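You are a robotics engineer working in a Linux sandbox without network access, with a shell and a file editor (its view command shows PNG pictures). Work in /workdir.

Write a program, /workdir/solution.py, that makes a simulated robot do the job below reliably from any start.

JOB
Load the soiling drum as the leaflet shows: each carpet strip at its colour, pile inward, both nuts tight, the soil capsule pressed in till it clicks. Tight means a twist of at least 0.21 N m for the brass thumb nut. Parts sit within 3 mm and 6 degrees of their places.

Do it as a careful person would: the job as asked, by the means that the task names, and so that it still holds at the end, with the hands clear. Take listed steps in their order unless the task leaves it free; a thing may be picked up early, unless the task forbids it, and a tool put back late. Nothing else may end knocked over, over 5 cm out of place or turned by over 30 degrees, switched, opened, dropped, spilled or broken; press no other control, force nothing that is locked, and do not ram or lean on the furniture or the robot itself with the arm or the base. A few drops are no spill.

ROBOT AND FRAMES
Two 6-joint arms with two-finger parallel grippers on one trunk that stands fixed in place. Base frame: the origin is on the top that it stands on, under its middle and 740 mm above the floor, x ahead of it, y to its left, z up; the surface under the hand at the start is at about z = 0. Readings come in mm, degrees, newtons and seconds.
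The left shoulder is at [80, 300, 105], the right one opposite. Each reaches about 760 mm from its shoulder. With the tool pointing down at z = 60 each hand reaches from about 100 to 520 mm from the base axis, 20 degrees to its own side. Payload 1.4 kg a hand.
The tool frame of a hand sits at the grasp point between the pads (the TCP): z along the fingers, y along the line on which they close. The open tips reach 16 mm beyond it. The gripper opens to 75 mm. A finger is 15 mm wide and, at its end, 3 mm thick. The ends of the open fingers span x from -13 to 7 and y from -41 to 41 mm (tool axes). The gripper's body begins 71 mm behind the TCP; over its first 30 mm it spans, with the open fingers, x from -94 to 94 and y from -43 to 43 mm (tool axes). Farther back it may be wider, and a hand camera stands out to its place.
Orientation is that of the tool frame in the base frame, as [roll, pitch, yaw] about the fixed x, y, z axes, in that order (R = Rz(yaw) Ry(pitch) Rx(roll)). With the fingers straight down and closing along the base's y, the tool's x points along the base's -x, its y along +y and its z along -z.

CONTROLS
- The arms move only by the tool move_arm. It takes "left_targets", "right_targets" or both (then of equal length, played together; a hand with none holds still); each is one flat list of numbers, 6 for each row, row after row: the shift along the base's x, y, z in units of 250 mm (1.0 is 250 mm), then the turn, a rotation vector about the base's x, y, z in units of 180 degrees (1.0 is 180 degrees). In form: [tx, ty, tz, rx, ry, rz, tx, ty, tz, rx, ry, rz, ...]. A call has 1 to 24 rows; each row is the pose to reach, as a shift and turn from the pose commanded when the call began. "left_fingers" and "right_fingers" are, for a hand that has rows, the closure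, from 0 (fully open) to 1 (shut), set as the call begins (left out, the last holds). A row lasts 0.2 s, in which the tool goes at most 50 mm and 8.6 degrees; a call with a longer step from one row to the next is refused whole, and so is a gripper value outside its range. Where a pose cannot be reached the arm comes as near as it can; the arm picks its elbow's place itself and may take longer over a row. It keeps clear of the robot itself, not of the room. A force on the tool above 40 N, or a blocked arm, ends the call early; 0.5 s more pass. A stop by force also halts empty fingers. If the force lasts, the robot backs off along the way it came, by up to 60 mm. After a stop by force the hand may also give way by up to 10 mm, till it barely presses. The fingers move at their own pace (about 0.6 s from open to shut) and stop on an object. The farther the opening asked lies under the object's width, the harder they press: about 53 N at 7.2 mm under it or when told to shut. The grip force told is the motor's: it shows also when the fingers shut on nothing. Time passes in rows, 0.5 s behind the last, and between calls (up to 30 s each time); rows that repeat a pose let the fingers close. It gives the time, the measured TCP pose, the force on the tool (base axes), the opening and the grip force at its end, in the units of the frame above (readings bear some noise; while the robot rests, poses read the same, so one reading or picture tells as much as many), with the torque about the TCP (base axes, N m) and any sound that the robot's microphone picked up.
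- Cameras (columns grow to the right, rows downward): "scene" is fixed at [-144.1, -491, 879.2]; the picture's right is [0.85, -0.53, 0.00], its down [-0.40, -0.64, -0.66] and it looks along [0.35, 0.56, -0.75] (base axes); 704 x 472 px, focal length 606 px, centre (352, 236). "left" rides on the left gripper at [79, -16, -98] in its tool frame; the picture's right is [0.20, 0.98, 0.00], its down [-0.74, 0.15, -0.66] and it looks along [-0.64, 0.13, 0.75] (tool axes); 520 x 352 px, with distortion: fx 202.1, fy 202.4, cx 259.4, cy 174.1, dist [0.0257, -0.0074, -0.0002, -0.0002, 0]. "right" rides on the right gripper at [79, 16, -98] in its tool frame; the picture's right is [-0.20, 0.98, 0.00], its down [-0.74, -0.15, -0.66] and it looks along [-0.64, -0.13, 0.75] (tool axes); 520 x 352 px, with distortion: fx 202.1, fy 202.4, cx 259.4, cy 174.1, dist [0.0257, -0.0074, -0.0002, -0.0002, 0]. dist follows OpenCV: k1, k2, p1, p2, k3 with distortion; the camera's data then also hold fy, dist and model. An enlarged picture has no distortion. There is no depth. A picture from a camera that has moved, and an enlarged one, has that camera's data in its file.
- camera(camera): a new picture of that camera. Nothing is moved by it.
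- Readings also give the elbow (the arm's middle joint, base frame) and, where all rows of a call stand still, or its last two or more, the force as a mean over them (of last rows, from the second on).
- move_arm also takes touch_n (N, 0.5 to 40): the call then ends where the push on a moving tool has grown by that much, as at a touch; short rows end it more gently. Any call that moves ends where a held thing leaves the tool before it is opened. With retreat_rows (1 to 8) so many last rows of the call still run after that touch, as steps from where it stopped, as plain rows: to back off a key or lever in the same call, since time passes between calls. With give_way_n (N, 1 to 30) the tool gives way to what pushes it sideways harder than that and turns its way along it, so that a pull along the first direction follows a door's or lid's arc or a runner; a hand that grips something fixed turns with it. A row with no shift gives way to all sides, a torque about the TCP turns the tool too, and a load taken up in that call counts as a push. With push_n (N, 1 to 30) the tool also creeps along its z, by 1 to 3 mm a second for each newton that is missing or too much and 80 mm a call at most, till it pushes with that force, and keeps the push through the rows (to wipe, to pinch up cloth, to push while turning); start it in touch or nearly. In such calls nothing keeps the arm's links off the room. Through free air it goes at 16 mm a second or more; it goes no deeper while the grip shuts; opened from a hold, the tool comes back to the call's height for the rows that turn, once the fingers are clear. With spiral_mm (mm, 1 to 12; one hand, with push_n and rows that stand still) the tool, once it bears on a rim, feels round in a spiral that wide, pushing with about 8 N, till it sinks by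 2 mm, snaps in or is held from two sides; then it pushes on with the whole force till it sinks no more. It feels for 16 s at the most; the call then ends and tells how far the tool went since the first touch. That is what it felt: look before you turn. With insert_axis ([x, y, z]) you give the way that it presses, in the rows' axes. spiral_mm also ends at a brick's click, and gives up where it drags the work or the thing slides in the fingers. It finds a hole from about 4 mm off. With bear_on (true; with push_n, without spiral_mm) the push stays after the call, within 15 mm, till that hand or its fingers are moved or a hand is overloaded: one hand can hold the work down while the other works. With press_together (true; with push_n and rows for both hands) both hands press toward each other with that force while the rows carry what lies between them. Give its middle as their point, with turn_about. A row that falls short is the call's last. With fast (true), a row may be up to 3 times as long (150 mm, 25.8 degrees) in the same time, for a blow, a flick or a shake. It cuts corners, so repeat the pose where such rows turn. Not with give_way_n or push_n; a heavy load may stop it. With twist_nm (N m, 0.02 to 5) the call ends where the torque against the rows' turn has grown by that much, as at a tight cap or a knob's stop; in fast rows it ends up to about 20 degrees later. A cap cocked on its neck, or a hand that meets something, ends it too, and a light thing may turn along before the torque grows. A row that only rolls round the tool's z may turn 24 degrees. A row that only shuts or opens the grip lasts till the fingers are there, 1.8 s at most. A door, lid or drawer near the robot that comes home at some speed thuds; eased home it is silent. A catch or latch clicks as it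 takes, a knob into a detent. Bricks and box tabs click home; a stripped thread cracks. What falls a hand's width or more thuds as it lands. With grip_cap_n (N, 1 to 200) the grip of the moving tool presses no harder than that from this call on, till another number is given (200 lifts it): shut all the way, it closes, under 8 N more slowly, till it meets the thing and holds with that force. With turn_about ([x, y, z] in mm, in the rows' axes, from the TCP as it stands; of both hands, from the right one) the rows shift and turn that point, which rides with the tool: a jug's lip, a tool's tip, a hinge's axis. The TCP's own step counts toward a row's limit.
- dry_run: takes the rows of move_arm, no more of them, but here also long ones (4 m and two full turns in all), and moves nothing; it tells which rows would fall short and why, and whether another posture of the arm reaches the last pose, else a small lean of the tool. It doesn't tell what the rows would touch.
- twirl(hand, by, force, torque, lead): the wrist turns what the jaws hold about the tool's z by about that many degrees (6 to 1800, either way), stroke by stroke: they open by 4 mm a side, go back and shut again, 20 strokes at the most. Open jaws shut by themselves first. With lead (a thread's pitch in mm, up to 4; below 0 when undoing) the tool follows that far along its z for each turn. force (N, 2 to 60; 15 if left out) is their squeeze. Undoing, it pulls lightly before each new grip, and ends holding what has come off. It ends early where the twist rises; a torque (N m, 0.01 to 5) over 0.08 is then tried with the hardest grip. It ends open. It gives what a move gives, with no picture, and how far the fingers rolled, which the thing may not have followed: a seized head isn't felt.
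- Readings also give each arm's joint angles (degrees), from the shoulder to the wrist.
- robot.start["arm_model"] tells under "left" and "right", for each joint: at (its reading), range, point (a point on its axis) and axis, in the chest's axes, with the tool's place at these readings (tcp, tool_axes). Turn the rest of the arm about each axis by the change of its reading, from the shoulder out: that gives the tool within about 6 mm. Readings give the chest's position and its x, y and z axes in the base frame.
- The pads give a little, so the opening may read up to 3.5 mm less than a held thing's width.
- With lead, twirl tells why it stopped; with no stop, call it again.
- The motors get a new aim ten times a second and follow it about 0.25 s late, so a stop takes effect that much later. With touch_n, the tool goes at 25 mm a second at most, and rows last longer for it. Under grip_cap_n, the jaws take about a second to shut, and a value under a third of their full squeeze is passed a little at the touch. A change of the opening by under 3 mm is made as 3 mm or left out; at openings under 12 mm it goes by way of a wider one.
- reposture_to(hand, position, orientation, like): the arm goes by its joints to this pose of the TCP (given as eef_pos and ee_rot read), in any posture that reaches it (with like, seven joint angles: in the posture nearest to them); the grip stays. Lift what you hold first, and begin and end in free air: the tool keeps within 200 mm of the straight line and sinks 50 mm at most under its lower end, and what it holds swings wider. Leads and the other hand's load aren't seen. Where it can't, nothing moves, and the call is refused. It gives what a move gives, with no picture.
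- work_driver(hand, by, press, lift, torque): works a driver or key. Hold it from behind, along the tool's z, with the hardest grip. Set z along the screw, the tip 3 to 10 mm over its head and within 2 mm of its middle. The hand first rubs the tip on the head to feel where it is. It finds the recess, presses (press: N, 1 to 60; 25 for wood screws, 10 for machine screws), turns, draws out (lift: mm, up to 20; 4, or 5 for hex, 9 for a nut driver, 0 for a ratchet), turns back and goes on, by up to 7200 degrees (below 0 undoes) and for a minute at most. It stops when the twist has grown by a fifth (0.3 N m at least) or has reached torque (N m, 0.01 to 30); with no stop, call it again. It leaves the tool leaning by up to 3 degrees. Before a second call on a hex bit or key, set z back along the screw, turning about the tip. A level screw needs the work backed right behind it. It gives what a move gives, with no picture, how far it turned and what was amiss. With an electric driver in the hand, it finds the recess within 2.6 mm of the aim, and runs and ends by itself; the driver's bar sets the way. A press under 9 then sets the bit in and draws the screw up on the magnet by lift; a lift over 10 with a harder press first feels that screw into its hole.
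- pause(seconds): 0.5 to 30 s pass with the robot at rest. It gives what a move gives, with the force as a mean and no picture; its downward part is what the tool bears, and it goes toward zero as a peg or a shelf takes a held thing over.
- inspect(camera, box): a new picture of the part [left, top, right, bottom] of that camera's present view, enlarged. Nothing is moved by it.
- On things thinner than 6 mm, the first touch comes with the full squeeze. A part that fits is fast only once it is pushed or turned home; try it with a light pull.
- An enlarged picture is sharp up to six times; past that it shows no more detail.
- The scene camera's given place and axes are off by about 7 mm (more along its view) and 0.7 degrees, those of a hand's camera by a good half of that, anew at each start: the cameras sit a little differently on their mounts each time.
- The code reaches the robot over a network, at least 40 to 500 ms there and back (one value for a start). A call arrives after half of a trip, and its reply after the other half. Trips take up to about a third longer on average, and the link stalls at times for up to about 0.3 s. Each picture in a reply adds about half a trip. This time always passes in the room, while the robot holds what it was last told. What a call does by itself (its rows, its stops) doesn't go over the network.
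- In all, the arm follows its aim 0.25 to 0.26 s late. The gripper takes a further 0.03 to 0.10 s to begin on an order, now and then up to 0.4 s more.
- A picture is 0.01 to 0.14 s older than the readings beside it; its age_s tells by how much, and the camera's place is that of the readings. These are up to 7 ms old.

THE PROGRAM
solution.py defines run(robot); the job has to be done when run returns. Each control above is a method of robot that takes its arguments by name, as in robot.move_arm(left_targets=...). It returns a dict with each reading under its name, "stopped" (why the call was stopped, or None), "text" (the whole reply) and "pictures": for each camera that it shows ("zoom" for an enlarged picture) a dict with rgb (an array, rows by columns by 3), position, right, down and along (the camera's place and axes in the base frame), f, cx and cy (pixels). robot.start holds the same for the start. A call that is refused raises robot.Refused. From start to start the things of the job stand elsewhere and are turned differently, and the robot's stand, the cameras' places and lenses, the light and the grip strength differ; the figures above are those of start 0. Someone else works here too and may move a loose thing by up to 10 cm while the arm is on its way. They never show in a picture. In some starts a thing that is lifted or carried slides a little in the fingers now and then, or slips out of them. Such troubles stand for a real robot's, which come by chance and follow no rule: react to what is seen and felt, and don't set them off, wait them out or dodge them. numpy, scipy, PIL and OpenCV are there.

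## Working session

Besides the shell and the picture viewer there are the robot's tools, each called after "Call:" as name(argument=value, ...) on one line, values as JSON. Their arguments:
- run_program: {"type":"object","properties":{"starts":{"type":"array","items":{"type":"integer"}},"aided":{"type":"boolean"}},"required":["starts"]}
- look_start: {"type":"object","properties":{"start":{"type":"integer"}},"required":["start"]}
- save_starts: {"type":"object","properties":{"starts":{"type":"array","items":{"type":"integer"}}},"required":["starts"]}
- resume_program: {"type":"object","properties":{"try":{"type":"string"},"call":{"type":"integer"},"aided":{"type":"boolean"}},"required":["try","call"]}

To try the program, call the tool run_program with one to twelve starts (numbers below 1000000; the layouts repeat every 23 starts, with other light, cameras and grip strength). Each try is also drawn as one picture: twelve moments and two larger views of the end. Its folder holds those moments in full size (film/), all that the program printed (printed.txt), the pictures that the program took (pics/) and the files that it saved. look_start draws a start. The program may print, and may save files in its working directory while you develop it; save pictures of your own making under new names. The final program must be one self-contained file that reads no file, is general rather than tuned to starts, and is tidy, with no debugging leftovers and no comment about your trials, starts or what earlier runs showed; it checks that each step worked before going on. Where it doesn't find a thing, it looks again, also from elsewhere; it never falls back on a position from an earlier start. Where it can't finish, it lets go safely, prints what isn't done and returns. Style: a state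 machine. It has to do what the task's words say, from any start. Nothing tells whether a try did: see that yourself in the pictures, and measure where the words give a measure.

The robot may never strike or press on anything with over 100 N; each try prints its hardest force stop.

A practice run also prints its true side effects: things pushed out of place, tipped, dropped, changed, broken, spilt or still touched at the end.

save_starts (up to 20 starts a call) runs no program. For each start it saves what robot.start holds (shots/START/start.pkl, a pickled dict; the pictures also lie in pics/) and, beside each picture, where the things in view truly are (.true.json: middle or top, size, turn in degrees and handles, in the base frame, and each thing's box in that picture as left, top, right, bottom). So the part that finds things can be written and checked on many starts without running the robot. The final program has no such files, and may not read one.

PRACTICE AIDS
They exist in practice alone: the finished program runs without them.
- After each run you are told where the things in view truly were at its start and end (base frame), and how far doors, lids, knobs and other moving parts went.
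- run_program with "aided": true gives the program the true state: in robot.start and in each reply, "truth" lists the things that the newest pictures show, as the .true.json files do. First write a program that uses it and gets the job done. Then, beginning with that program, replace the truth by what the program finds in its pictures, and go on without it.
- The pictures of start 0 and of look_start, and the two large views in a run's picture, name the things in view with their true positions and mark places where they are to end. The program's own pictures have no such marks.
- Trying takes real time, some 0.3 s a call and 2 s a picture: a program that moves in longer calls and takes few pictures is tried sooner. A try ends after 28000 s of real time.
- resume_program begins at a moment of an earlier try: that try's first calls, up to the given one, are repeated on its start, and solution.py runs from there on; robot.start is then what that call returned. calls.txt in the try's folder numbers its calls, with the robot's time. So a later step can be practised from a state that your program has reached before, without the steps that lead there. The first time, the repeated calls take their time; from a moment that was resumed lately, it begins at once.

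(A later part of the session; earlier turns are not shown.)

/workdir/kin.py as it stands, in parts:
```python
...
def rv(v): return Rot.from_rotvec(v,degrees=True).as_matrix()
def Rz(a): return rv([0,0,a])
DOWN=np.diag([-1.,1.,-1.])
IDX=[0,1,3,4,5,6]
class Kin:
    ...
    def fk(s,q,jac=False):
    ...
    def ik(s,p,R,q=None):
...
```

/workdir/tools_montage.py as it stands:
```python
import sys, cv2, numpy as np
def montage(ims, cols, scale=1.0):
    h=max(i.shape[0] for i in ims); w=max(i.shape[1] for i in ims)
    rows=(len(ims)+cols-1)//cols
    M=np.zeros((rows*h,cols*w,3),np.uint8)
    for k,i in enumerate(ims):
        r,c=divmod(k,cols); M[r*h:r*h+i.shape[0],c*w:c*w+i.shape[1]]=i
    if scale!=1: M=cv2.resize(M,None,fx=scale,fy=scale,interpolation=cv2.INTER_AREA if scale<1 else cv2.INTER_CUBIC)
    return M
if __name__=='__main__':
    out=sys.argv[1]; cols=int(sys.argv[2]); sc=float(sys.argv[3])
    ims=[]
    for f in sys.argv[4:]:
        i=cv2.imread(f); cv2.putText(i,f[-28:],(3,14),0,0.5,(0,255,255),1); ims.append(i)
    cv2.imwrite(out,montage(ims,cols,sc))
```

View /workdir/v/a.png

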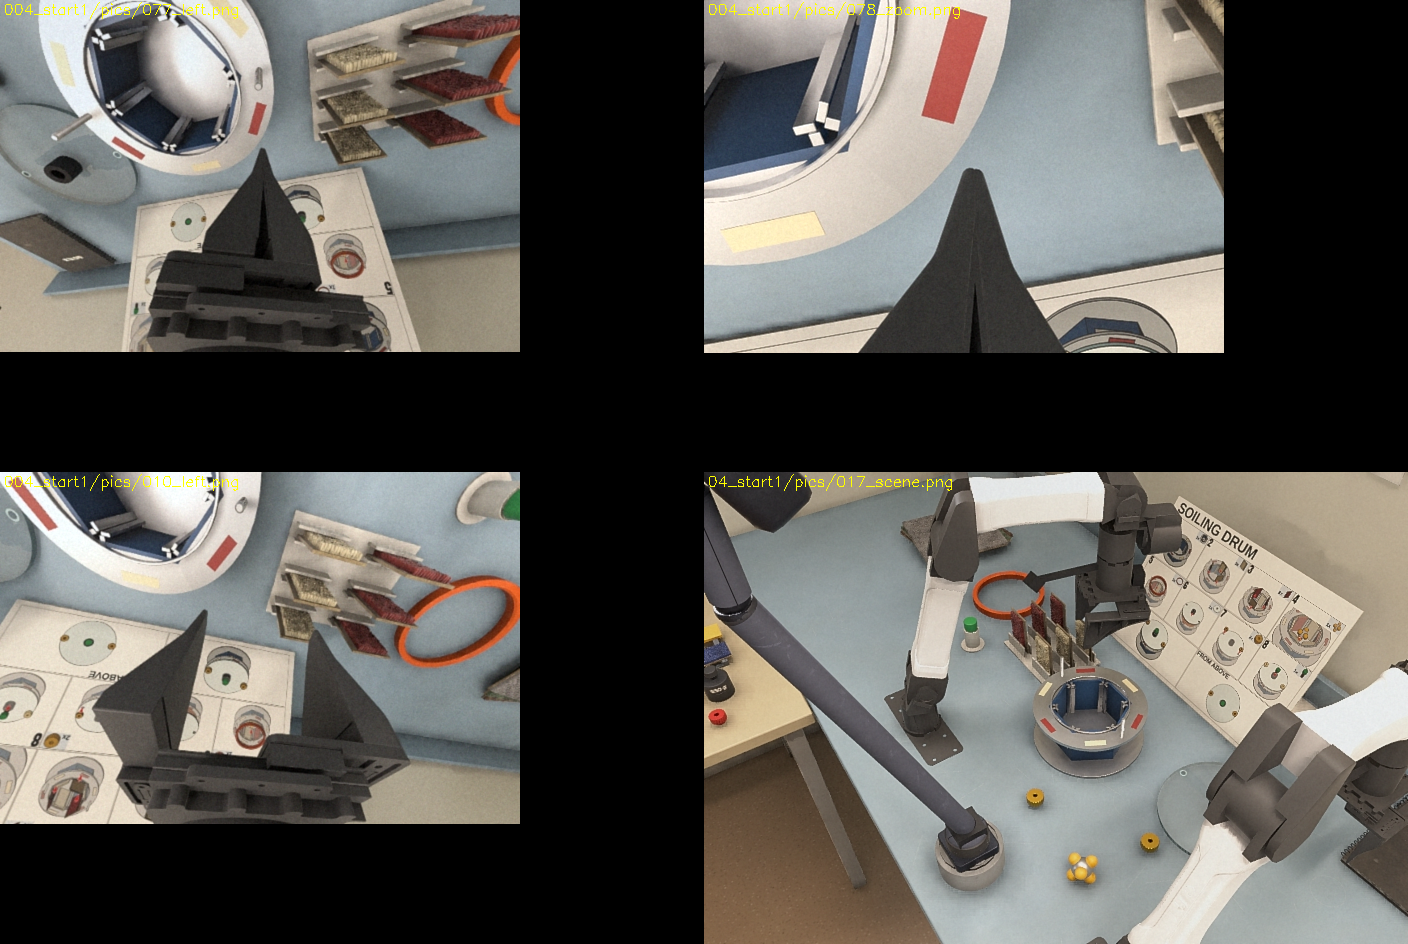

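```bash
cd /workdir; cat kin.py > lib0.py; cat >> lib0.py <<'E'
import cv2, time
def lean(h,p,psi,ln,side=0):
    b=np.array([60,300 if h=='left' else -300]); u=np.r_[np.array(p[:2])-b,0.]; u/=np.linalg.norm(u)
    return rv(np.cross(u,[0,0,1])*ln)@rv(u*side)@Rz(psi)@DOWN
class H:
    def __init__(s,robot):
        s.r=robot; s.last=robot.start; s.log=[]; s.k={h:Kin(pickle.loads(pickle.dumps({k:robot.start[k] for k in ('arm_model','chest position')})),h) for h in('left','right')}
    def pose(s,h):
        return np.array(s.last[h+'_eef_pos'],float), Rot.from_euler('xyz',s.last[h+'_ee_rot'],degrees=True).as_matrix()
    def q(s,h): return np.array(s.last[h+'_joint angles'])[IDX]
    def send(s,h,rows,**kw):
        s.last=s.r.move_arm(**{h+'_targets':[float(x) for x in np.ravel(rows)]},**kw)
        s.log.append(('move',h,rows,kw,{k:v for k,v in s.last.items() if k!='pictures'}))
        if s.last['stopped']: print('STOP',s.last['stopped'])
        for k in s.last:
            if 'reach' in k or 'sound' in k or 'heard' in k: print(k,s.last[k])
        return s.last
    def rel(s,h,dp,r=(0,0,0),step=30,astep=7,hold=1,**kw):
        dp=np.array(dp,float); r=np.array(r,float)
        n=max(1,int(np.ceil(max(np.linalg.norm(dp)/step,np.linalg.norm(r)/astep))))
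        return s.send(h,[np.r_[dp/250,r/180]*min(1,(i+1)/n) for i in range(n+hold)],**kw)
    def jgo(s,h,p,R):
        k=s.k[h]; q0=s.q(h); q1,e=k.ik(np.array(p,float),R)
        if e>0.1 or (q1<k.rng[:,0]+2).any() or (q1>k.rng[:,1]-2).any():
            print('unreachable',p,q1,e); return False
        n=1
        while True:
            P=[k.fk(q0+(q1-q0)*i/n) for i in range(n+1)]
            if max(max(np.linalg.norm(a[0]-b[0])/35,np.degrees(Rot.from_matrix(a[1]@b[1].T).magnitude())/7.5) for a,b in zip(P,P[1:]))<1: break
            n+=1
        for i in range(0,n,23):
            a=P[i]; rows=[np.r_[(b[0]-a[0])/250,Rot.from_matrix(b[1]@a[1].T).as_rotvec(degrees=True)/180] for b in P[i+1:i+24]]
            s.send(h,rows+rows[-1:])
        return True
    def go(s,h,p,R,it=1,**kw):
        for i in range(it):
            p0,R0=s.pose(h)
            s.rel(h,np.array(p)-p0,Rot.from_matrix(R@R0.T).as_rotvec(degrees=True),**kw)
        s.err(h,p,R)
    def err(s,h,p,R):
        p0,R0=s.pose(h)
        print(h,'err',np.round(p0-p,1),np.round(Rot.from_matrix(R0@R.T).as_rotvec(degrees=True),1),'F',s.last[h+'_wrist_force'])
    def pic(s,cam,box=None,tag=''):
        r=s.r.camera(camera=cam) if box is None else s.r.inspect(camera=cam,box=box)
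        p=r['pictures'][cam if box is None else 'zoom']
        s.log.append(('pic',cam,box,tag,p,{k:v for k,v in s.last.items() if k!='pictures'}))
        return p
    def save(s): pickle.dump(s.log,open('log.pkl','wb'))
E
cat lib0.py > solution.py; cat >> solution.py <<'E'
def run(robot):
    h=H(robot)
    for hand,sg in (('left',1),('right',-1)):
        p=[390,300*sg,190]; h.jgo(hand,p,lean(hand,p,0,15))
    for hand,sg in (('left',1),('right',-1)):
        az=-39 if sg>0 else 60
        if sg>0:
            L=[([330,90,200],-39,14,0),([330,90,165],-39,5,0),([295,110,165],-39,3,0),([295,110,165],-90,3,0),([295,110,165],-140,3,0),([295,110,165],0,3,0),([295,110,165],30,3,0),([295,110,165],70,3,0),
           ([345,110,170],90-180,12,0),([320,155,170],-30,12,0),([270,155,170],30,12,0),([245,110,170],-90,12,0),([270,65,170],-30,12,0),([320,65,170],30,12,0),
           ([330,90,240],-39,25,0),([330,90,200],-39,20,15),([330,90,200],-39,20,-15),([360,60,200],-39,30,0),([300,180,170],-90,5,0),([360,180,170],-10,10,0),([360,260,170],-30,10,0)]
        else:
            L=[([330,-100,190],40,20,0),([310,140,190],60,30,0),([295,110,170],60,20,0),([295,110,170],0,20,0),([295,110,170],120,20,0),([295,110,170],160,20,0),([295,110,170],-40,20,0),([295,25,170],60,20,0),([295,195,170],60,30,0),([310,140,190],60,30,15),([310,140,190],60,30,-15)]
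        for p,psi,ln,sd in L:
            R=lean(hand,p,psi,ln,sd)
            if h.jgo(hand,p,R):
                h.err(hand,p,R); h.go(hand,p,R)
                h.pic(hand,tag='cal')
                if ln==3 and psi in(-39,70):
                    for b in ([130,0,390,176],[190,60,330,155],[120,80,260,175],[260,80,400,175]): h.pic(hand,b)
        p=[390,300*sg,190]; h.jgo(hand,p,lean(hand,p,0,15))
    h.save()
E
```

```text
(no output)
```

Call:
run_program(starts=[1])

```text
start 1: the program ran to its end; ended at 125 s after 103 calls; force stops 0; side effects: none; picture: runs/005_start1/film.png
truly, at the start (base frame, mm): cream carpet strip middle [312.0, 285.0, 48.0], turned -90.0 degrees; red carpet strip middle [312.0, 375.0, 48.0], turned -90.0 degrees; cream carpet strip middle [358.0, 285.0, 48.0], turned -90.0 degrees; red carpet strip middle [358.0, 375.0, 48.0], turned -90.0 degrees; cream carpet strip middle [404.0, 285.0, 48.0], turned -90.0 degrees; red carpet strip middle [404.0, 375.0, 48.0], turned -90.0 degrees; studded tumbler middle [125.0, -109.0, 19.0], turned -118.0 degrees; orange seal ring middle [383.0, 538.0, 8.0], turned -92.0 degrees; clear drum lid middle [374.0, -139.0, 17.0], turned -91.0 degrees; brass thumb nut middle [138.0, 39.0, 10.0], turned -102.0 degrees; brass thumb nut middle [239.0, -129.0, 10.0], turned -107.0 degrees; soil capsule middle [240.0, 440.0, 34.0], turned -90.0 degrees; notebook middle [575.0, -370.0, 7.0], turned -86.0 degrees; soiling drum middle [295.0, 110.0, 61.0], turned -90.0 degrees; leaflet middle [588.0, 110.0, 133.0], turned -90.0 degrees
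truly, at the end (base frame, mm): cream carpet strip middle [312.0, 285.0, 48.0], turned -90.0 degrees; red carpet strip middle [312.0, 375.0, 48.0], turned -90.0 degrees; cream carpet strip middle [358.0, 285.0, 48.0], turned -90.0 degrees; red carpet strip middle [358.0, 375.0, 48.0], turned -90.0 degrees; cream carpet strip middle [404.0, 285.0, 48.0], turned -90.0 degrees; red carpet strip middle [404.0, 375.0, 48.0], turned -90.0 degrees; studded tumbler middle [125.0, -109.0, 19.0], turned -118.0 degrees; orange seal ring middle [383.0, 538.0, 8.0], turned -92.0 degrees; clear drum lid middle [374.0, -139.0, 17.0], turned -91.0 degrees; brass thumb nut middle [138.0, 39.0, 10.0], turned -102.0 degrees; brass thumb nut middle [239.0, -129.0, 10.0], turned -107.0 degrees; soil capsule middle [240.0, 440.0, 34.0], turned -90.0 degrees; soiling drum middle [295.0, 110.0, 61.0], turned -90.0 degrees; notebook middle [575.0, -370.0, 7.0], turned -86.0 degrees; leaflet middle [588.0, 110.0, 133.0], turned -90.0 degrees
err [-0.1 -0.9  2. ] [-0.  -0.5 -0.5] F [0.2, -2.0, 1.2]
left err [1.  0.3 1. ] [-0.1  0.   0. ] F [1.1, 1.0, 0.0]
left err [-2.6 -0.4 -0.9] [-0.1  0.2 -0.2] F [-0.6, 0.3, -0.2]
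left err [ 0.8  0.1 -0.2] [-0.1  0.2  0.1] F [-0.9, 0.3, -0.5]
left err [ 1.7  0.  -2.3] [-0.   0.4  0.3] F [0.4, 0.1, -0.1]
left err [ 0.8 -0.4 -1. ] [ 0.2  0.1 -0.1] F [0.1, 0.7, -0.5]
left err [-1.8  0.8  4.7] [-0.6 -0.6 -0.4] F [0.7, 0.2, 0.5]
left err [ 0.4  0.5 -0.8] [ 0.3  0.1 -0. ] F [0.8, -0.4, -0.7]
left err [ 1.1 -0.7 -0.7] [ 0.1 -0.1  0.1] F [-0.2, 0.0, -0.7]
left err [ 0.8 -0.3 -0.4] [-0.1  0.2  0.2] F [0.7, -1.4, 0.6]
left err [-1.3 -0.1 -0.3] [ 0.1  0.3 -0.1] F [1.3, -0.4, 0.5]
left err [-0.8  0.4 -0.4] [0.1 0.3 0. ] F [0.0, -0.2, -0.2]
left err [ 0.5 -1.5  0.3] [-0.4 -0.  -0.1] F [1.8, -1.5, 1.4]
left err [-0.4  0.   0.1] [ 0.1 -0.1 -0.2] F [-0.4, -0.6, 0.3]
left err [-0.6  0.1  0.1] [-0.  -0.  -0.1] F [-2.6, 1.1, -1.7]
left err [-0.4  0.6  0.1] [-0.1  0.   0. ] F [-1.7, -0.1, -1.1]
left err [ 1.6 -0.4 -2.2] [-0.   0.1  0.5] F [0.8, -0.5, 0.2]
left err [-0.8 -0.9 -0.2] [ 0.1  0.  -0.3] F [-0.2, 0.1, 0.3]
right err [ 1.  -0.2  0.3] [-0.1  0.1 -0.3] F [0.2, 0.0, -0.8]
right err [-0.1 -0.6  0.3] [-0.1 -0.1  0.1] F [0.3, -0.8, -0.3]
right err [-2.   0.9  3.4] [ 0.4 -0.3 -0. ] F [-1.7, -3.5, -0.9]
right err [-0.3  0.1 -1.1] [-0.2 -0.1 -0.1] F [-0.1, 0.1, 0.1]
unreachable [295, 110, 170] [60.16320239 46.99314585 26.86147908 86.13825952 89.99619386  0.1649783 ] 9.176538746925167e-05
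right err [ 1.6  0.  -4. ] [-0.1  0.3  0.4] F [-0.6, 0.1, 0.4]
right err [ 1.4  0.  -0.7] [-0.   0.3 -0.1] F [-0.5, 0.2, -1.0]
right err [-0.5 -0.6  4.3] [ 0.4  0.7 -0.2] F [-0.2, -1.4, -0.7]
right err [ 0.3 -0.3 -0.3] [-0.1  0.2  0.1] F [0.1, -0.8, -0.4]
right err [-0.9  0.3 -1.8] [-0.2 -0.1  0.3] F [0.8, 1.6, 0.9]
right err [ 0.  -0.1 -1.9] [-0.2 -0.1  0.3] F [0.7, 1.4, 0.6]
right err [-1.1  1.1  2.2] [-0.3  0.1  0. ] F [-0.8, 0.5, -0.2]
right err [ 0.7  0.1 -0.6] [-0.4  0.2 -0.2] F [1.0, 1.6, 0.5]
right err [ 0.8 -0.5 -0.4] [-0.3  0.5 -0.3] F [-0.1, 0.4, -0.9]
right err [-0.6 -1.2  1.8] [ 0.1 -0.1  0.1] F [-2.0, -3.1, -1.5]
unreachable [295, 195, 170] [64.20176019 58.61034245  9.2851556  81.37649599 89.79992633  4.26881768] 13.660725162794648
right err [ 0.  -0.2  2.5] [ 0.5 -0.6 -0. ] F [-1.2, -1.3, -0.2]
right err [ 0.8  0.3 -1.4] [-0.   0.1 -0.2] F [2.3, 3.1, 1.3]
right err [-0.3 -0.4 -1. ] [-0.2  0.7  0.1] F [1.0, -0.6, -0.3]
right err [ 0.8  0.9 -1.5] [-0.3  0.1  0. ] F [0.3, 0.6, 0.0]
```

```bash
cd /workdir; d=$(ls -d runs/* | tail -1); ls $d/pics/*.png | xargs -n1 basename | tr '\n' ' '; cat $d/printed.txt | head -40; python3 tools_montage.py v/a.png 4 0.95 $(ls $d/pics/*_left.png | tail -n +2 | head -16)
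```

```text
000_left.png 000_right.png 000_scene.png 006_left.png 009_left.png 013_left.png 014_zoom.png 015_zoom.png 016_zoom.png 017_zoom.png 020_left.png 024_left.png 028_left.png 031_left.png 035_left.png 036_zoom.png 037_zoom.png 038_zoom.png 039_zoom.png 043_left.png 046_left.png 050_left.png 054_left.png 057_left.png 061_left.png 065_left.png 068_left.png 072_left.png 075_left.png 079_left.png 083_left.png 086_left.png 091_right.png 094_right.png 098_right.png 102_right.png 105_right.png 110_right.png 114_right.png 117_right.png 121_right.png left err [1.1 0.7 1. ] [-0.4 -0.1  0.4] F [-2.9, 1.1, -3.1]
left err [ 0.7 -0.2  0.4] [ 0.  -0.3  0.2] F [0.6, -0.5, 1.2]
left err [ 0.   0.9 -1.1] [ 0.1  0.1 -0.2] F [0.0, -0.2, -0.3]
left err [ 0.  -0.2  0.8] [ 0.1  0.1 -0.3] F [-0.8, -0.1, -0.4]
left err [ 0.9  0.8 -0.4] [0.2 0.3 0.1] F [2.7, -0.1, 0.8]
left err [-0.3 -0.5  0.9] [0.1 0.1 0.1] F [1.5, -0.3, 0.7]
left err [-1.9  0.  -0.2] [-0.3  0.1  0. ] F [0.5, -0.8, 0.2]
left err [-0.6 -0.3  0.5] [-0.1 -0.3  0.1] F [0.0, 1.5, -0.6]
left err [ 1.5 -0.6 -0.5] [ 0.1  0.1 -0. ] F [0.7, -1.9, 1.6]
left err [0.3 0.4 1. ] [-0.  -0.1 -0. ] F [0.4, 0.2, 0.0]
left err [-1.6  0.1  0.6] [ 0.2 -0.1 -0.2] F [-1.3, 0.1, -0.6]
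left err [-0.6 -0.6  0.7] [ 0.1 -0.2 -0.2] F [-1.3, 0.3, -1.2]
left err [ 2.1 -0.1 -1.1] [0.  0.1 0.1] F [0.1, -1.1, 0.6]
left err [ 0.1  0.5 -0.5] [0.  0.1 0.2] F [1.1, -1.0, 0.0]
left err [ 0.5 -1.4  0.7] [ 0.1 -0.2  0.2] F [-0.3, 0.2, 1.0]
left err [-0.7 -0.6  0.2] [ 0.1 -0.1  0.1] F [-0.2, -0.2, -0.1]
left err [-0.9  1.7  1.2] [0.1 0.1 0.2] F [0.5, 0.5, 0.7]
left err [-0.5  0.2  0.3] [ 0.1  0.1 -0. ] F [-0.3, 0.4, -0.1]
left err [ 1.2 -1.4 -0.8] [ 0.4 -0.1 -0.7] F [0.7, -0.2, 1.5]
left err [ 0.   0.6 -0.2] [0.1 0.2 0.1] F [-0.2, -0.6, -0.1]
left err [-1.  -0.2  0.7] [ 0.1 -0.3  0.3] F [0.8, -0.6, 0.8]
left err [-0.5  0.3  0.4] [-0.2 -0.1  0.4] F [-0.2, -0.1, -0.7]
left err [ 0.5  0.5 -0.9] [0.1 0.  0.1] F [-0.9, 1.8, -0.5]
left err [-0.1  0.  -0.9] [0.1 0.  0. ] F [-0.5, 0.6, -0.6]
left err [-0.1 -0.9  2. ] [-0.  -0.5 -0.5] F [0.2, -2.0, 1.2]
left err [1.  0.3 1. ] [-0.1  0.   0. ] F [1.1, 1.0, 0.0]
left err [-2.6 -0.4 -0.9] [-0.1  0.2 -0.2] F [-0.6, 0.3, -0.2]
left err [ 0.8  0.1 -0.2] [-0.1  0.2  0.1] F [-0.9, 0.3, -0.5]
left err [ 1.7  0.  -2.3] [-0.   0.4  0.3] F [0.4, 0.1, -0.1]
left err [ 0.8 -0.4 -1. ] [ 0.2  0.1 -0.1] F [0.1, 0.7, -0.5]
left err [-1.8  0.8  4.7] [-0.6 -0.6 -0.4] F [0.7, 0.2, 0.5]
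left err [ 0.4  0.5 -0.8] [ 0.3  0.1 -0. ] F [0.8, -0.4, -0.7]
left err [ 1.1 -0.7 -0.7] [ 0.1 -0.1  0.1] F [-0.2, 0.0, -0.7]
left err [ 0.8 -0.3 -0.4] [-0.1  0.2  0.2] F [0.7, -1.4, 0.6]
left err [-1.3 -0.1 -0.3] [ 0.1  0.3 -0.1] F [1.3, -0.4, 0.5]
left err [-0.8  0.4 -0.4] [0.1 0.3 0. ] F [0.0, -0.2, -0.2]
left err [ 0.5 -1.5  0.3] [-0.4 -0.  -0.1] F [1.8, -1.5, 1.4]
left err [-0.4  0.   0.1] [ 0.1 -0.1 -0.2] F [-0.4, -0.6, 0.3]
left err [-0.6  0.1  0.1] [-0.  -0.  -0.1] F [-2.6, 1.1, -1.7]
left err [-0.4  0.6  0.1] [-0.1  0.   0. ] F [-1.7, -0.1, -1.1]
```

View /workdir/v/a.png

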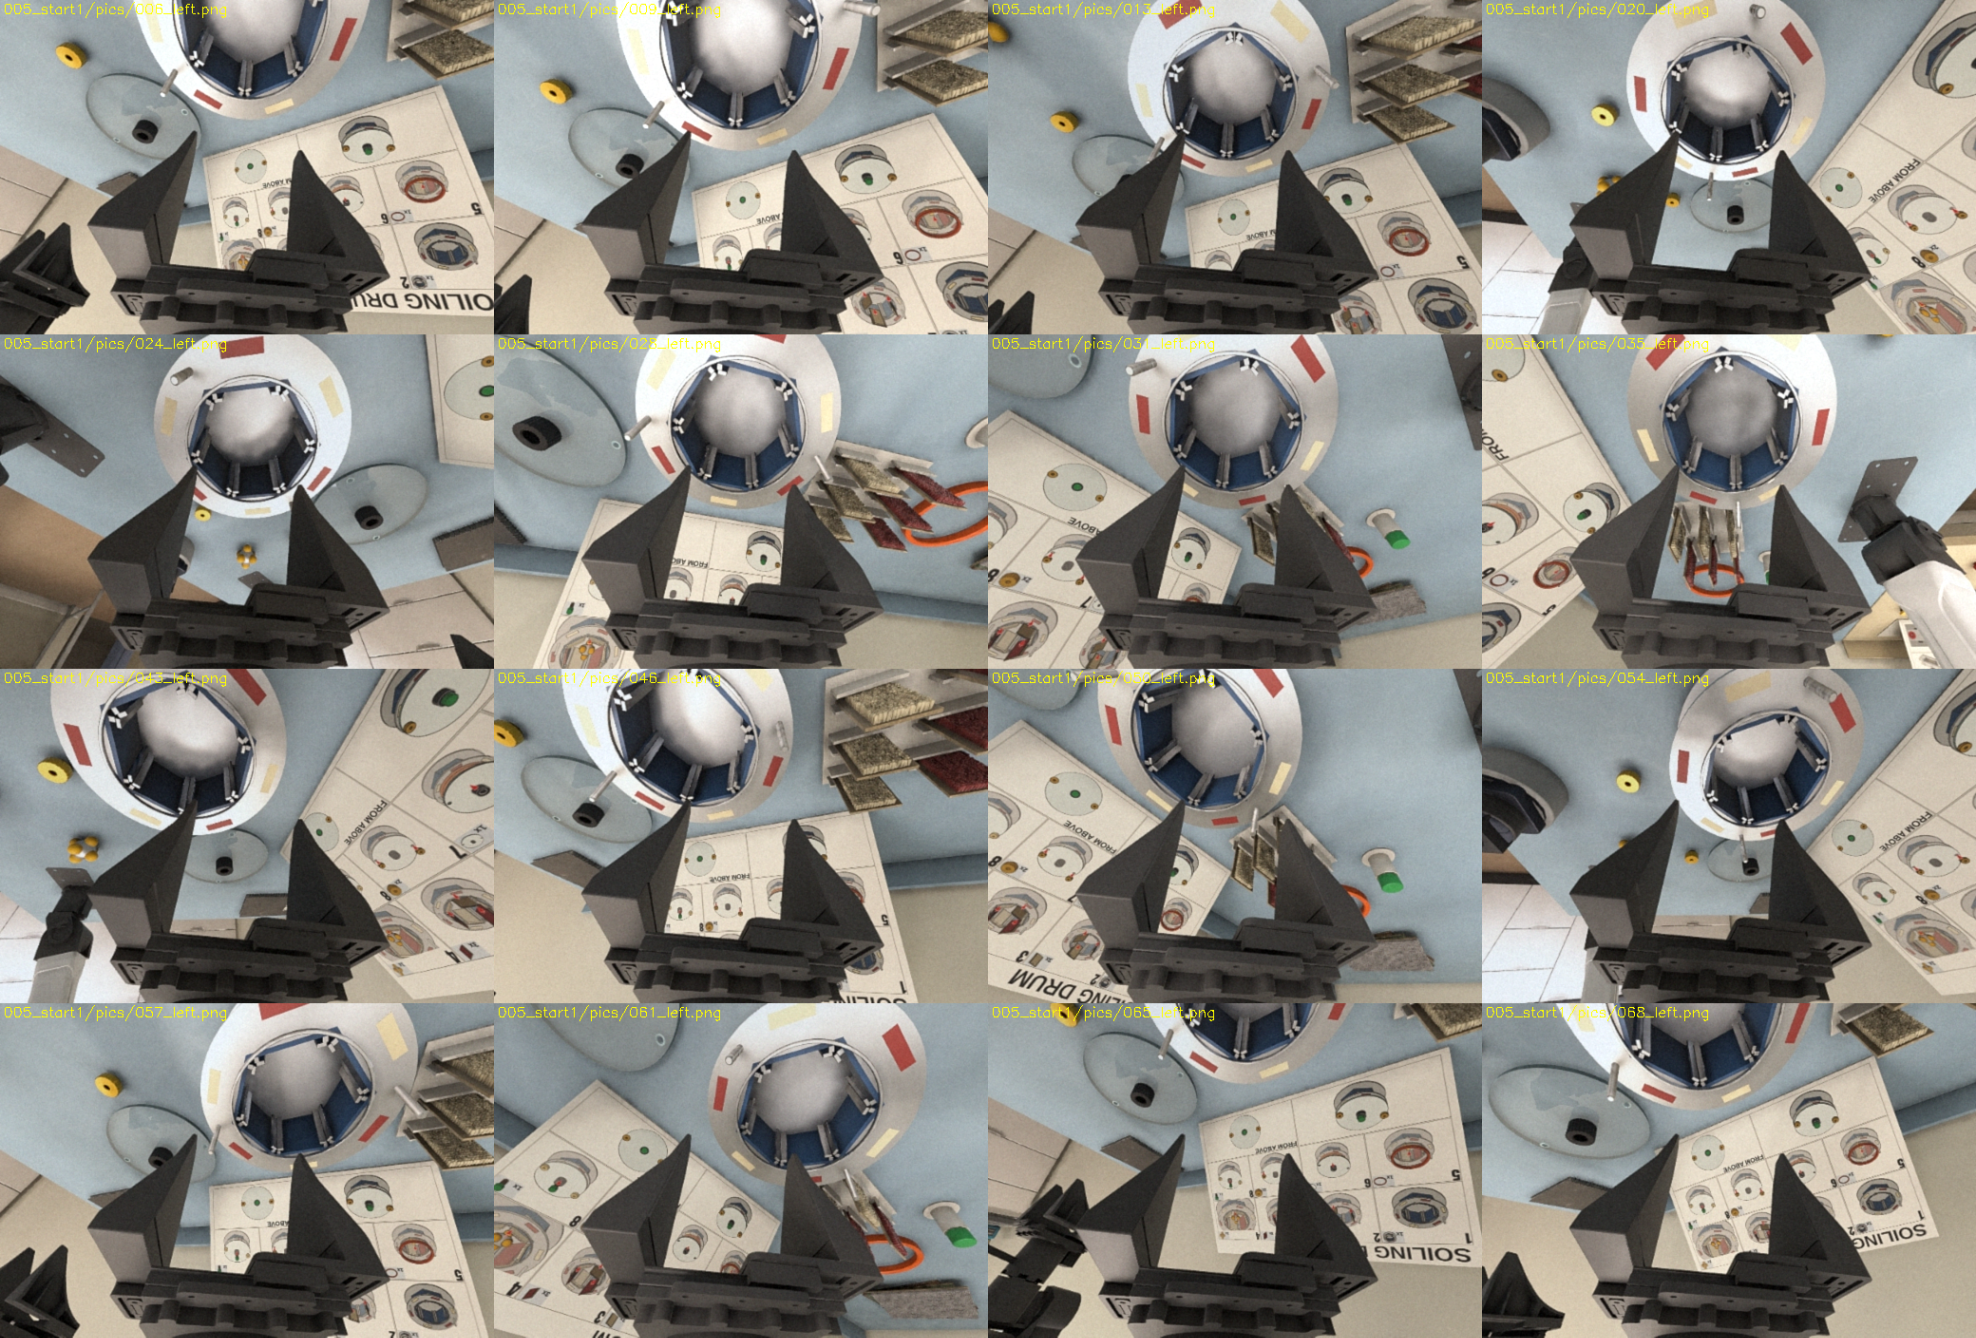

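```bash
cd /workdir; d=runs/005_start1; python3 tools_montage.py v/a.png 3 1.25 $d/pics/0{14,15,16,36,37,39}_zoom.png
```

```text
(no output)
```

View /workdir/v/a.png

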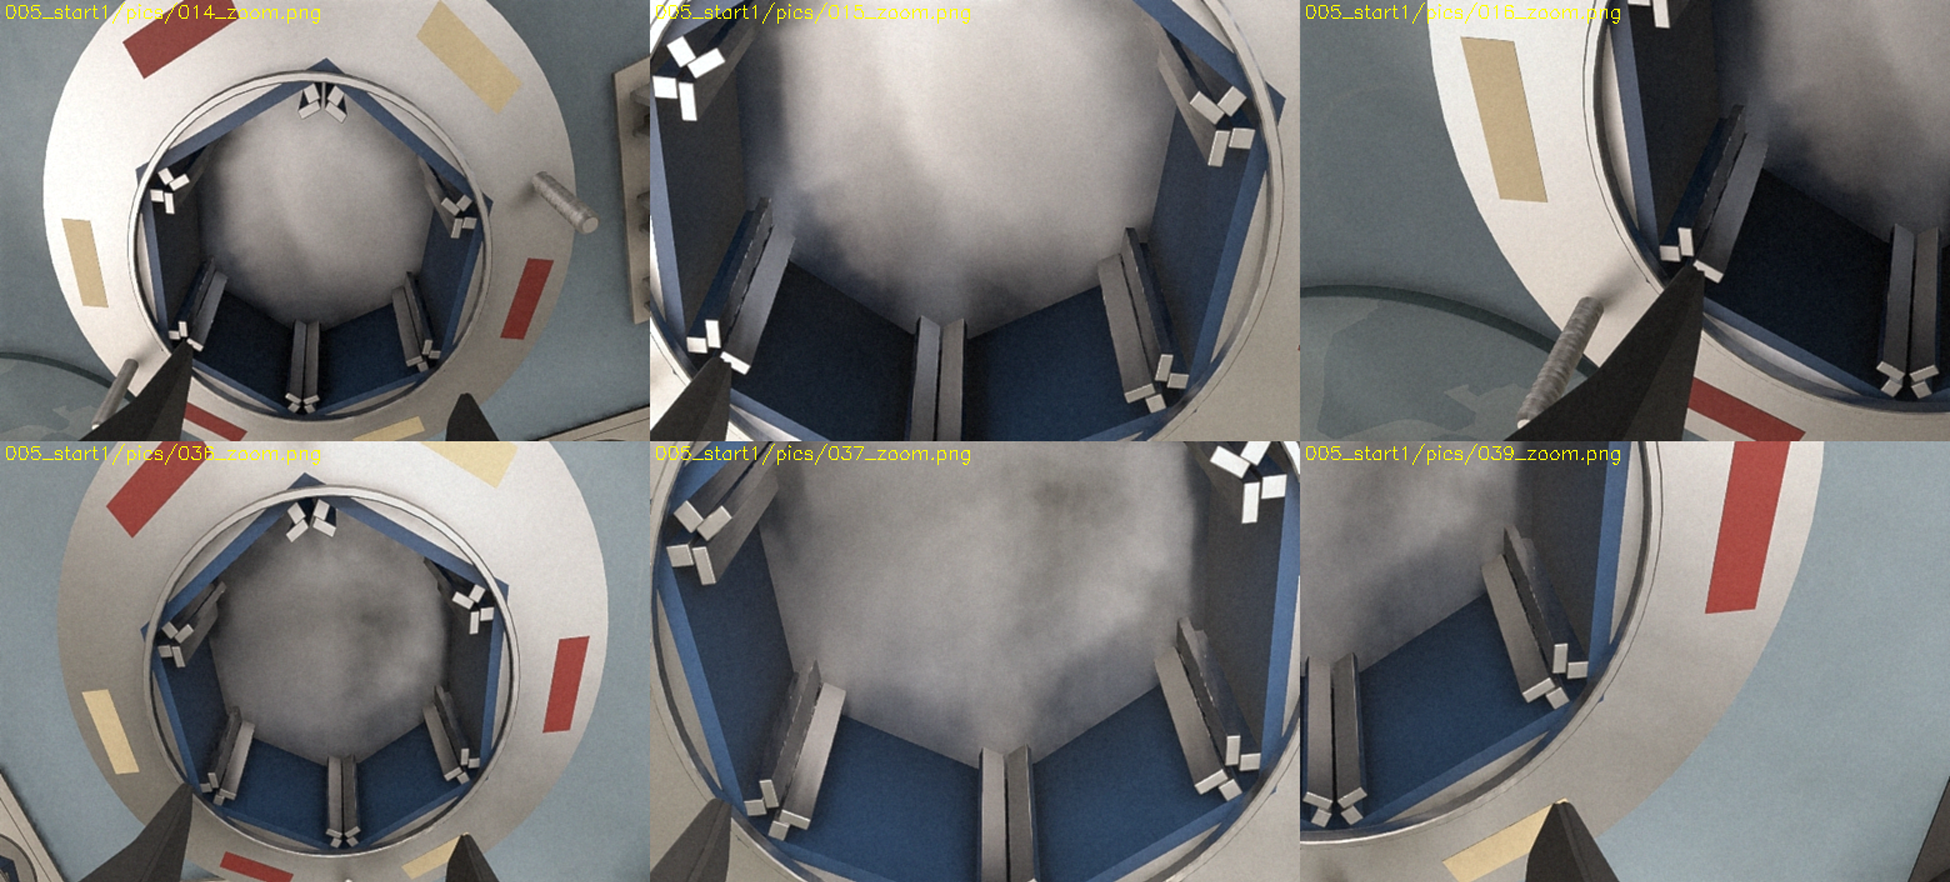

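```bash
cd /workdir; cat > vis0.py <<'E'
import numpy as np, cv2, json, pickle
from scipy.spatial.transform import Rotation as Rot
from scipy.optimize import least_squares
from kin import *
np.set_printoptions(precision=2,suppress=True,linewidth=160)
class Cam:
    def __init__(s,p):
        s.rgb=p['rgb']; s.im=s.rgb.astype(np.float32); s.f=p['f']; s.fy=p.get('fy',p['f']); s.c=np.array([p['cx'],p['cy']]); s.d=np.array(p.get('dist',np.zeros(5)),float)
        u,_,v=np.linalg.svd(np.array([p['right'],p['down'],p['along']],float).T); s.R=u@v; s.p=np.array(p['position'],float)
        s.R0=s.R.copy(); s.p0=s.p.copy(); s.h,s.w=s.rgb.shape[:2]
    def pc(s,Y):
        x=Y[...,0]/Y[...,2]; y=Y[...,1]/Y[...,2]; r=np.minimum(x*x+y*y,3.5); k=1+s.d[0]*r+s.d[1]*r*r
        xd=x*k+2*s.d[2]*x*y+s.d[3]*(r+2*x*x); yd=y*k+s.d[2]*(r+2*y*y)+2*s.d[3]*x*y
        return np.stack([xd*s.f+s.c[0]-.5,yd*s.fy+s.c[1]-.5],-1)
    def proj(s,X,R=None,p=None):
        return s.pc((np.asarray(X,float)-(s.p if p is None else p))@(s.R if R is None else R))
    def ray(s,uv):
        uv=np.asarray(uv,float).reshape(-1,1,2)+.5
        n=cv2.undistortPoints(uv,np.array([[s.f,0,s.c[0]],[0,s.fy,s.c[1]],[0,0,1]]),s.d).reshape(-1,2)
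        return np.c_[n,np.ones(len(n))]@s.R.T
    def onz(s,uv,z):
        d=s.ray(uv); return s.p+d*((z-s.p[2])/d[:,2])[:,None]
    def sample(s,uv):
        uv=uv.astype(np.float32); return cv2.remap(s.im,uv[...,0],uv[...,1],cv2.INTER_CUBIC,borderMode=cv2.BORDER_REPLICATE)
def load(path):
    j=json.load(open(path[:-4]+'.json')); j['rgb']=cv2.imread(path)[...,::-1].copy(); return Cam(j)
def edges(cam,X,T,W,reach,minc=6):
    u=cam.proj(X); t=cam.proj(X+T*.1)-u; t/=np.linalg.norm(t,axis=1)[:,None]+1e-9; n=np.c_[t[:,1],-t[:,0]]
    s=np.arange(-reach-1.5,reach+1.51,.5)
    P=sum(cam.sample(u[:,None]+n[:,None]*s[None,:,None]+t[:,None]*k) for k in(-1,0,1))/3
    G=P[:,4:]-P[:,:-4]; s=s[2:-2]
    g=np.where(np.abs(W).sum(1)[:,None]>0,np.einsum('nsc,nc->ns',G,W),np.linalg.norm(G,axis=2))
    i=np.argmax(g[:,1:-1],1)+1; a=np.arange(len(X)); y0,y1,y2=g[a,i-1],g[a,i],g[a,i+1]
    ok=(y1>minc)&(y1>=y0)&(y1>=y2)&(u[:,0]>3)&(u[:,0]<cam.w-4)&(u[:,1]>3)&(u[:,1]<cam.h-4)&(((X-cam.p)@cam.R)[:,2]>10)
    d=s[i]+.25*(y0-y2)/np.minimum(y0-2*y1+y2,-1e-6)
    return ok,u+n*d[:,None],n,y1
def topview(cam,z,c,half,res,ang=0):
    g=np.arange(-half,half,res); a,b=np.meshgrid(g,g)
    X=np.stack([-b,-a,0*a],-1)@Rz(ang).T+np.r_[c[:2],z]
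    return np.clip(cam.sample(cam.proj(X)),0,255).astype(np.uint8)
def save(path,rgb): cv2.imwrite(path,np.ascontiguousarray(rgb[...,::-1]))
E
python3 - <<'E'
from vis0 import *
c=load('runs/003_start1/pics/009_zoom.png')
pts=np.array([[287,62],[356,59],[356,73],[288,76],[318,324],[395,320],[397,338],[320,341],[236,89],[454,313],[129,200],[548,205]])
for z in(90,):
    P=c.onz(pts,z); print(P-[295,110,0]); print(np.linalg.norm(P[0]-P[1]),np.linalg.norm(P[1]-P[2]),np.linalg.norm(P[:4].mean(0)-P[4:8].mean(0))/2,np.linalg.norm(P[8]-P[9])/2,np.linalg.norm(P[10]-P[11])/2)
E
```

```text
[[ 20.95  75.25  90.  ]
 [ 50.08  58.15  90.  ]
 [ 44.16  50.13  90.  ]
 [ 15.61  66.87  90.  ]
 [-64.95 -69.62  90.  ]
 [-35.61 -86.66  90.  ]
 [-41.14 -95.41  90.  ]
 [-69.93 -78.01  90.  ]
 [-10.41  73.45  90.  ]
 [-11.66 -97.95  90.  ]
 [-93.01  40.02  90.  ]
 [ 64.65 -70.37  90.  ]]
33.7804242043994 9.96932249718847 84.20416007142167 85.7020377881955 96.23271993093755
```

```bash
cd /workdir; cat > drumfit.py <<'E'
from vis0 import *
C=np.array([295,110,0.])
def poly(P,n,m=.12):
    P=np.array(P,float); X=[];T=[]
    for a,b in zip(P,np.roll(P,-1,0)):
        k=max(2,int(np.linalg.norm(b-a)/n)); s=np.linspace(m,1-m,k)[:,None]; X.append(a+(b-a)*s); T.append(np.tile((b-a)/np.linalg.norm(b-a),(k,1)))
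    return np.vstack(X),np.vstack(T)
def model(g):
    zf,rm,a,b,ro=g[:5]
    X=[];T=[];W=[]
    for k in range(6):
        u=np.linspace(-.85,.85,10); v=np.linspace(-.6,.6,3)
        x=np.r_[np.c_[0*u+b,u*a],np.c_[-v*b,0*v+a],np.c_[0*u-b,-u*a],np.c_[v*b,0*v-a]]
        t=np.r_[[[0,1,0]]*10,[[-1,0,0]]*3,[[0,-1,0]]*10,[[1,0,0]]*3]
        X.append(np.c_[x+[rm,0],np.full(len(x),zf)]@Rz(60*k).T+C); T.append(t@Rz(60*k).T)
        W.append(np.tile([1,-1,0] if k%2 else [.5,.5,-1],(len(x),1)))
    an=np.radians(np.arange(0,360,4.))
    X.append(np.c_[ro*np.cos(an),ro*np.sin(an),0*an+zf]+C); T.append(np.c_[-np.sin(an),np.cos(an),0*an]); W.append(np.zeros((len(an),3)))
    return np.vstack(X),np.vstack(T),np.vstack(W)
G0=np.array([92,85,17,5,98.])
def coarse(c,g=G0):
    im=c.im; red=((im[...,0]-im[...,1])/(im[...,0]+20)>.35)&(np.abs(im[...,1]-im[...,2])<25)&(im[...,0]>90)
    n,l,s,ce=cv2.connectedComponentsWithStats(red.astype(np.uint8))
    ce=ce[1:][s[1:,4]>40]
    M=np.array([Rz(60*k)@[g[1],0,g[0]]+C for k in(1,3,5)]); u=c.proj(M)
    if len(ce)==0: return
    d=np.linalg.norm(u[:,None]-ce[None],axis=2); j=d.argmin(1); ok=d.min(1)<30*c.f/200
    def f(x): return np.r_[(c.proj(M,rv(x[3:])@c.R,c.p+x[:3])-ce[j])[ok].ravel()/2,x[:3]/6,x[3:]/3]
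    x=least_squares(f,np.zeros(6)).x; c.R=rv(x[3:])@c.R; c.p=c.p+x[:3]
def refine(c,g,reaches=(6,4,2,1.5)):
    X,T,W=model(g)
    for r in reaches:
        ok,u,n,s=edges(c,X,-T,W,r*max(1,c.f/400),10)
        def f(x): return np.r_[((c.proj(X[ok],rv(x[3:])@c.R,c.p+x[:3])-u[ok])*n[ok]).sum(1),x[:3]/20,x[3:]/10]
        o=least_squares(f,np.zeros(6),loss='cauchy',f_scale=r/6); x=o.x; c.R=rv(x[3:])@c.R; c.p=c.p+x[:3]
    c.m=(ok,u,n); return ok.sum(),(np.abs(o.fun[:-6])<.4).sum()
def draw(c,X,sc=2,col=(0,255,0),im=None):
    if im is None: im=cv2.resize(c.rgb,None,fx=sc,fy=sc,interpolation=cv2.INTER_CUBIC)
    for u in c.proj(X):
        if np.abs(u).max()<2000: cv2.circle(im,tuple(np.round(((u+.5)*sc-.5)*16).astype(int)),12,col,-1,cv2.LINE_AA,4)
    return im
if __name__=='__main__':
    L=[e for e in pickle.load(open('runs/005_start1/log.pkl','rb')) if e[0]=='pic']
    cams=[];g=G0.copy(); last=None
    for e in L:
        c=Cam(e[4]); c.e=e
        if e[2] is None: coarse(c); last=c
        else: c.R=last.R.copy(); c.p=last.p.copy()
        print(e[1],e[2],refine(c,g),c.p-c.p0,Rot.from_matrix(c.R@c.R0.T).as_rotvec(degrees=True)); cams.append(c)
    for it in range(3):
        use=[c for c in cams if c.m[0].sum()>100]
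        def f(x):
            gg=np.r_[g[0],x[:3],g[4]]; X=model(gg)[0]; out=[]
            for i,c in enumerate(use):
                y=x[3+6*i:9+6*i]; ok,u,n=c.m
                out.append(((c.proj(X[ok],rv(y[3:])@c.R,c.p+y[:3])-u[ok])*n[ok]).sum(1))
            return np.concatenate(out)
        o=least_squares(f,np.r_[g[1:4],np.zeros(6*len(use))],loss='cauchy',f_scale=.2,max_nfev=15); g[1:4]=o.x[:3]; print(g,np.median(np.abs(o.fun)))
        for c in cams: c.n=refine(c,g,(3,1.5))
    for c in cams: print(c.e[1],c.e[2],c.n,c.p-c.p0,Rot.from_matrix(c.R@c.R0.T).as_rotvec(degrees=True))
    pickle.dump((g,cams),open('cams5.pkl','wb'))
    from tools_montage import montage
    save('v/a.png',montage([draw(c,model(g)[0],1.5) for c in [cams[i] for i in(2,3,7,16,-1,-5)]],3))
E
time python3 drumfit.py
```

```text
left None (np.int64(47), np.int64(32)) [46.02 43.2  -1.09] [-8.72 11.13  0.24]
left None (np.int64(50), np.int64(36)) [44.75 41.22  1.1 ] [-8.93 11.01  0.27]
left None (np.int64(66), np.int64(58)) [ 1.22  5.07 20.42] [1.53 2.45 0.42]
left [130, 0, 390, 176] (np.int64(48), np.int64(45)) [ 1.82  4.67 21.  ] [1.67 2.59 0.35]
left [190, 60, 330, 155] (np.int64(0), np.int64(0)) [ 1.22  5.07 20.42] [1.53 2.45 0.42]
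left [120, 80, 260, 175] (np.int64(14), np.int64(12)) [ 2.47  1.82 21.12] [ 2.5   2.43 -0.52]
left [260, 80, 400, 175] (np.int64(15), np.int64(12)) [-3.62 -2.65 25.12] [ 4.48  1.68 -2.65]
left None (np.int64(31), np.int64(15)) [-33.95 -35.36 -18.55] [ 1.41  4.44 43.71]
left None (np.int64(72), np.int64(71)) [13.36  2.79 15.86] [ 3.2   1.72 -5.43]
left None (np.int64(67), np.int64(61)) [ 2.99 -5.41 19.28] [0.91 2.33 5.52]
left None (np.int64(64), np.int64(60)) [-1.    8.28 17.73] [ 0.66  2.17 -5.5 ]
left None (np.int64(66), np.int64(60)) [14.11  1.33 14.22] [0.46 1.54 7.35]
left [130, 0, 390, 176] (np.int64(50), np.int64(49)) [14.37  0.1  13.81] [0.82 1.66 7.2 ]
left [190, 60, 330, 155] (np.int64(0), np.int64(0)) [14.11  1.33 14.22] [0.46 1.54 7.35]
left [120, 80, 260, 175] (np.int64(14), np.int64(14)) [14.45  1.67 14.45] [0.46 1.72 7.24]
left [260, 80, 400, 175] (np.int64(14), np.int64(14)) [11.52  3.84 15.24] [-0.01  0.62  8.29]
left None (np.int64(48), np.int64(35)) [-34.97  -5.17  10.41] [ 2.67 -3.45  4.45]
left None (np.int64(50), np.int64(28)) [-6.95 20.71 -9.18] [-6.89 -0.8   4.4 ]
left None (np.int64(59), np.int64(52)) [ 2.86 -7.61 17.68] [0.2  2.43 5.49]
left None (np.int64(65), np.int64(38)) [-11.58 -10.51  -0.9 ] [ 2.4  -0.31  4.5 ]
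left None (np.int64(60), np.int64(46)) [-0.5   8.14 18.41] [ 1.98  2.4  -1.19]
left None (np.int64(70), np.int64(63)) [ 7.79 -1.18 16.69] [0.67 2.27 4.29]
left None (np.int64(40), np.int64(36)) [-2.08  9.42 16.64] [ 1.57  2.39 -3.46]
left None (np.int64(55), np.int64(45)) [ 9.64 30.4  16.49] [  2.     2.09 -21.23]
left None (np.int64(43), np.int64(34)) [17.19 24.03 -0.2 ] [-6.    7.68  8.21]
left None (np.int64(31), np.int64(29)) [-1.29  3.9  15.72] [ 2.21  3.21 -1.82]
left None (np.int64(77), np.int64(73)) [15.2   7.31 19.29] [ 2.03  2.59 -4.15]
left None (np.int64(45), np.int64(45)) [-0.3  -0.67 20.82] [0.25 3.   1.29]
left None (np.int64(48), np.int64(48)) [-16.34  -2.84  20.4 ] [-0.52  3.19  6.37]
right None (np.int64(77), np.int64(49)) [-3.11 -0.84 28.1 ] [-2.96 -0.85  1.09]
right None (np.int64(31), np.int64(18)) [11.5  19.95 -0.16] [-3.39  1.96 -0.41]
right None (np.int64(61), np.int64(55)) [-3.55 17.1   7.53] [-2.58 -1.36 -7.79]
right None (np.int64(50), np.int64(28)) [ 26.9  -26.08 -18.29] [6.86 4.51 7.26]
right None (np.int64(65), np.int64(62)) [-7.3  -2.73 14.85] [-2.48 -1.72 -3.74]
right None (np.int64(69), np.int64(67)) [-1.46 10.86  6.07] [-2.54 -1.66 -4.2 ]
right None (np.int64(81), np.int64(48)) [ 0.73 -7.4   9.47] [-0.63 -2.5   2.63]
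right None (np.int64(32), np.int64(24)) [-39.72  58.7  -18.87] [ -9.58 -13.05  -6.07]
right None (np.int64(54), np.int64(27)) [-23.36  36.28 -31.4 ] [ -3.12 -10.9   -5.42]Traceback (most recent call last):
  File "/workdir/drumfit.py", line 58, in <module>
    o=least_squares(f,np.r_[g[1:4],np.zeros(6*len(use))],loss='cauchy',f_scale=.2,max_nfev=15); g[1:4]=o.x[:3]; print(g,np.median(np.abs(o.fun)))
    return func(*args, **kwargs)
    vector_fun = VectorFunction(
        fun_wrapped,
    ...<6 lines>...
        workers=workers
    )
    self._update_fun()
    ~~~~~~~~~~~~~~~~^^
    self.f = self.fun_wrapped(xp_copy(self.x))
             ~~~~~~~~~~~~~~~~^^^^^^^^^^^^^^^^^
    return np.atleast_1d(self.fun(x))
                         ~~~~~~~~^^^
    return self.f(x, *self.args, **self.kwargs)
           ~~~~~~^^^^^^^^^^^^^^^^^^^^^^^^^^^^^^
  File "/workdir/drumfit.py", line 57, in f
    return np.concatenate(out)
           ~~~~~~~~~~~~~~^^^^^
ValueError: need at least one array to concatenate

real	0m1.622s
user	0m1.649s
sys	0m0.184s
```

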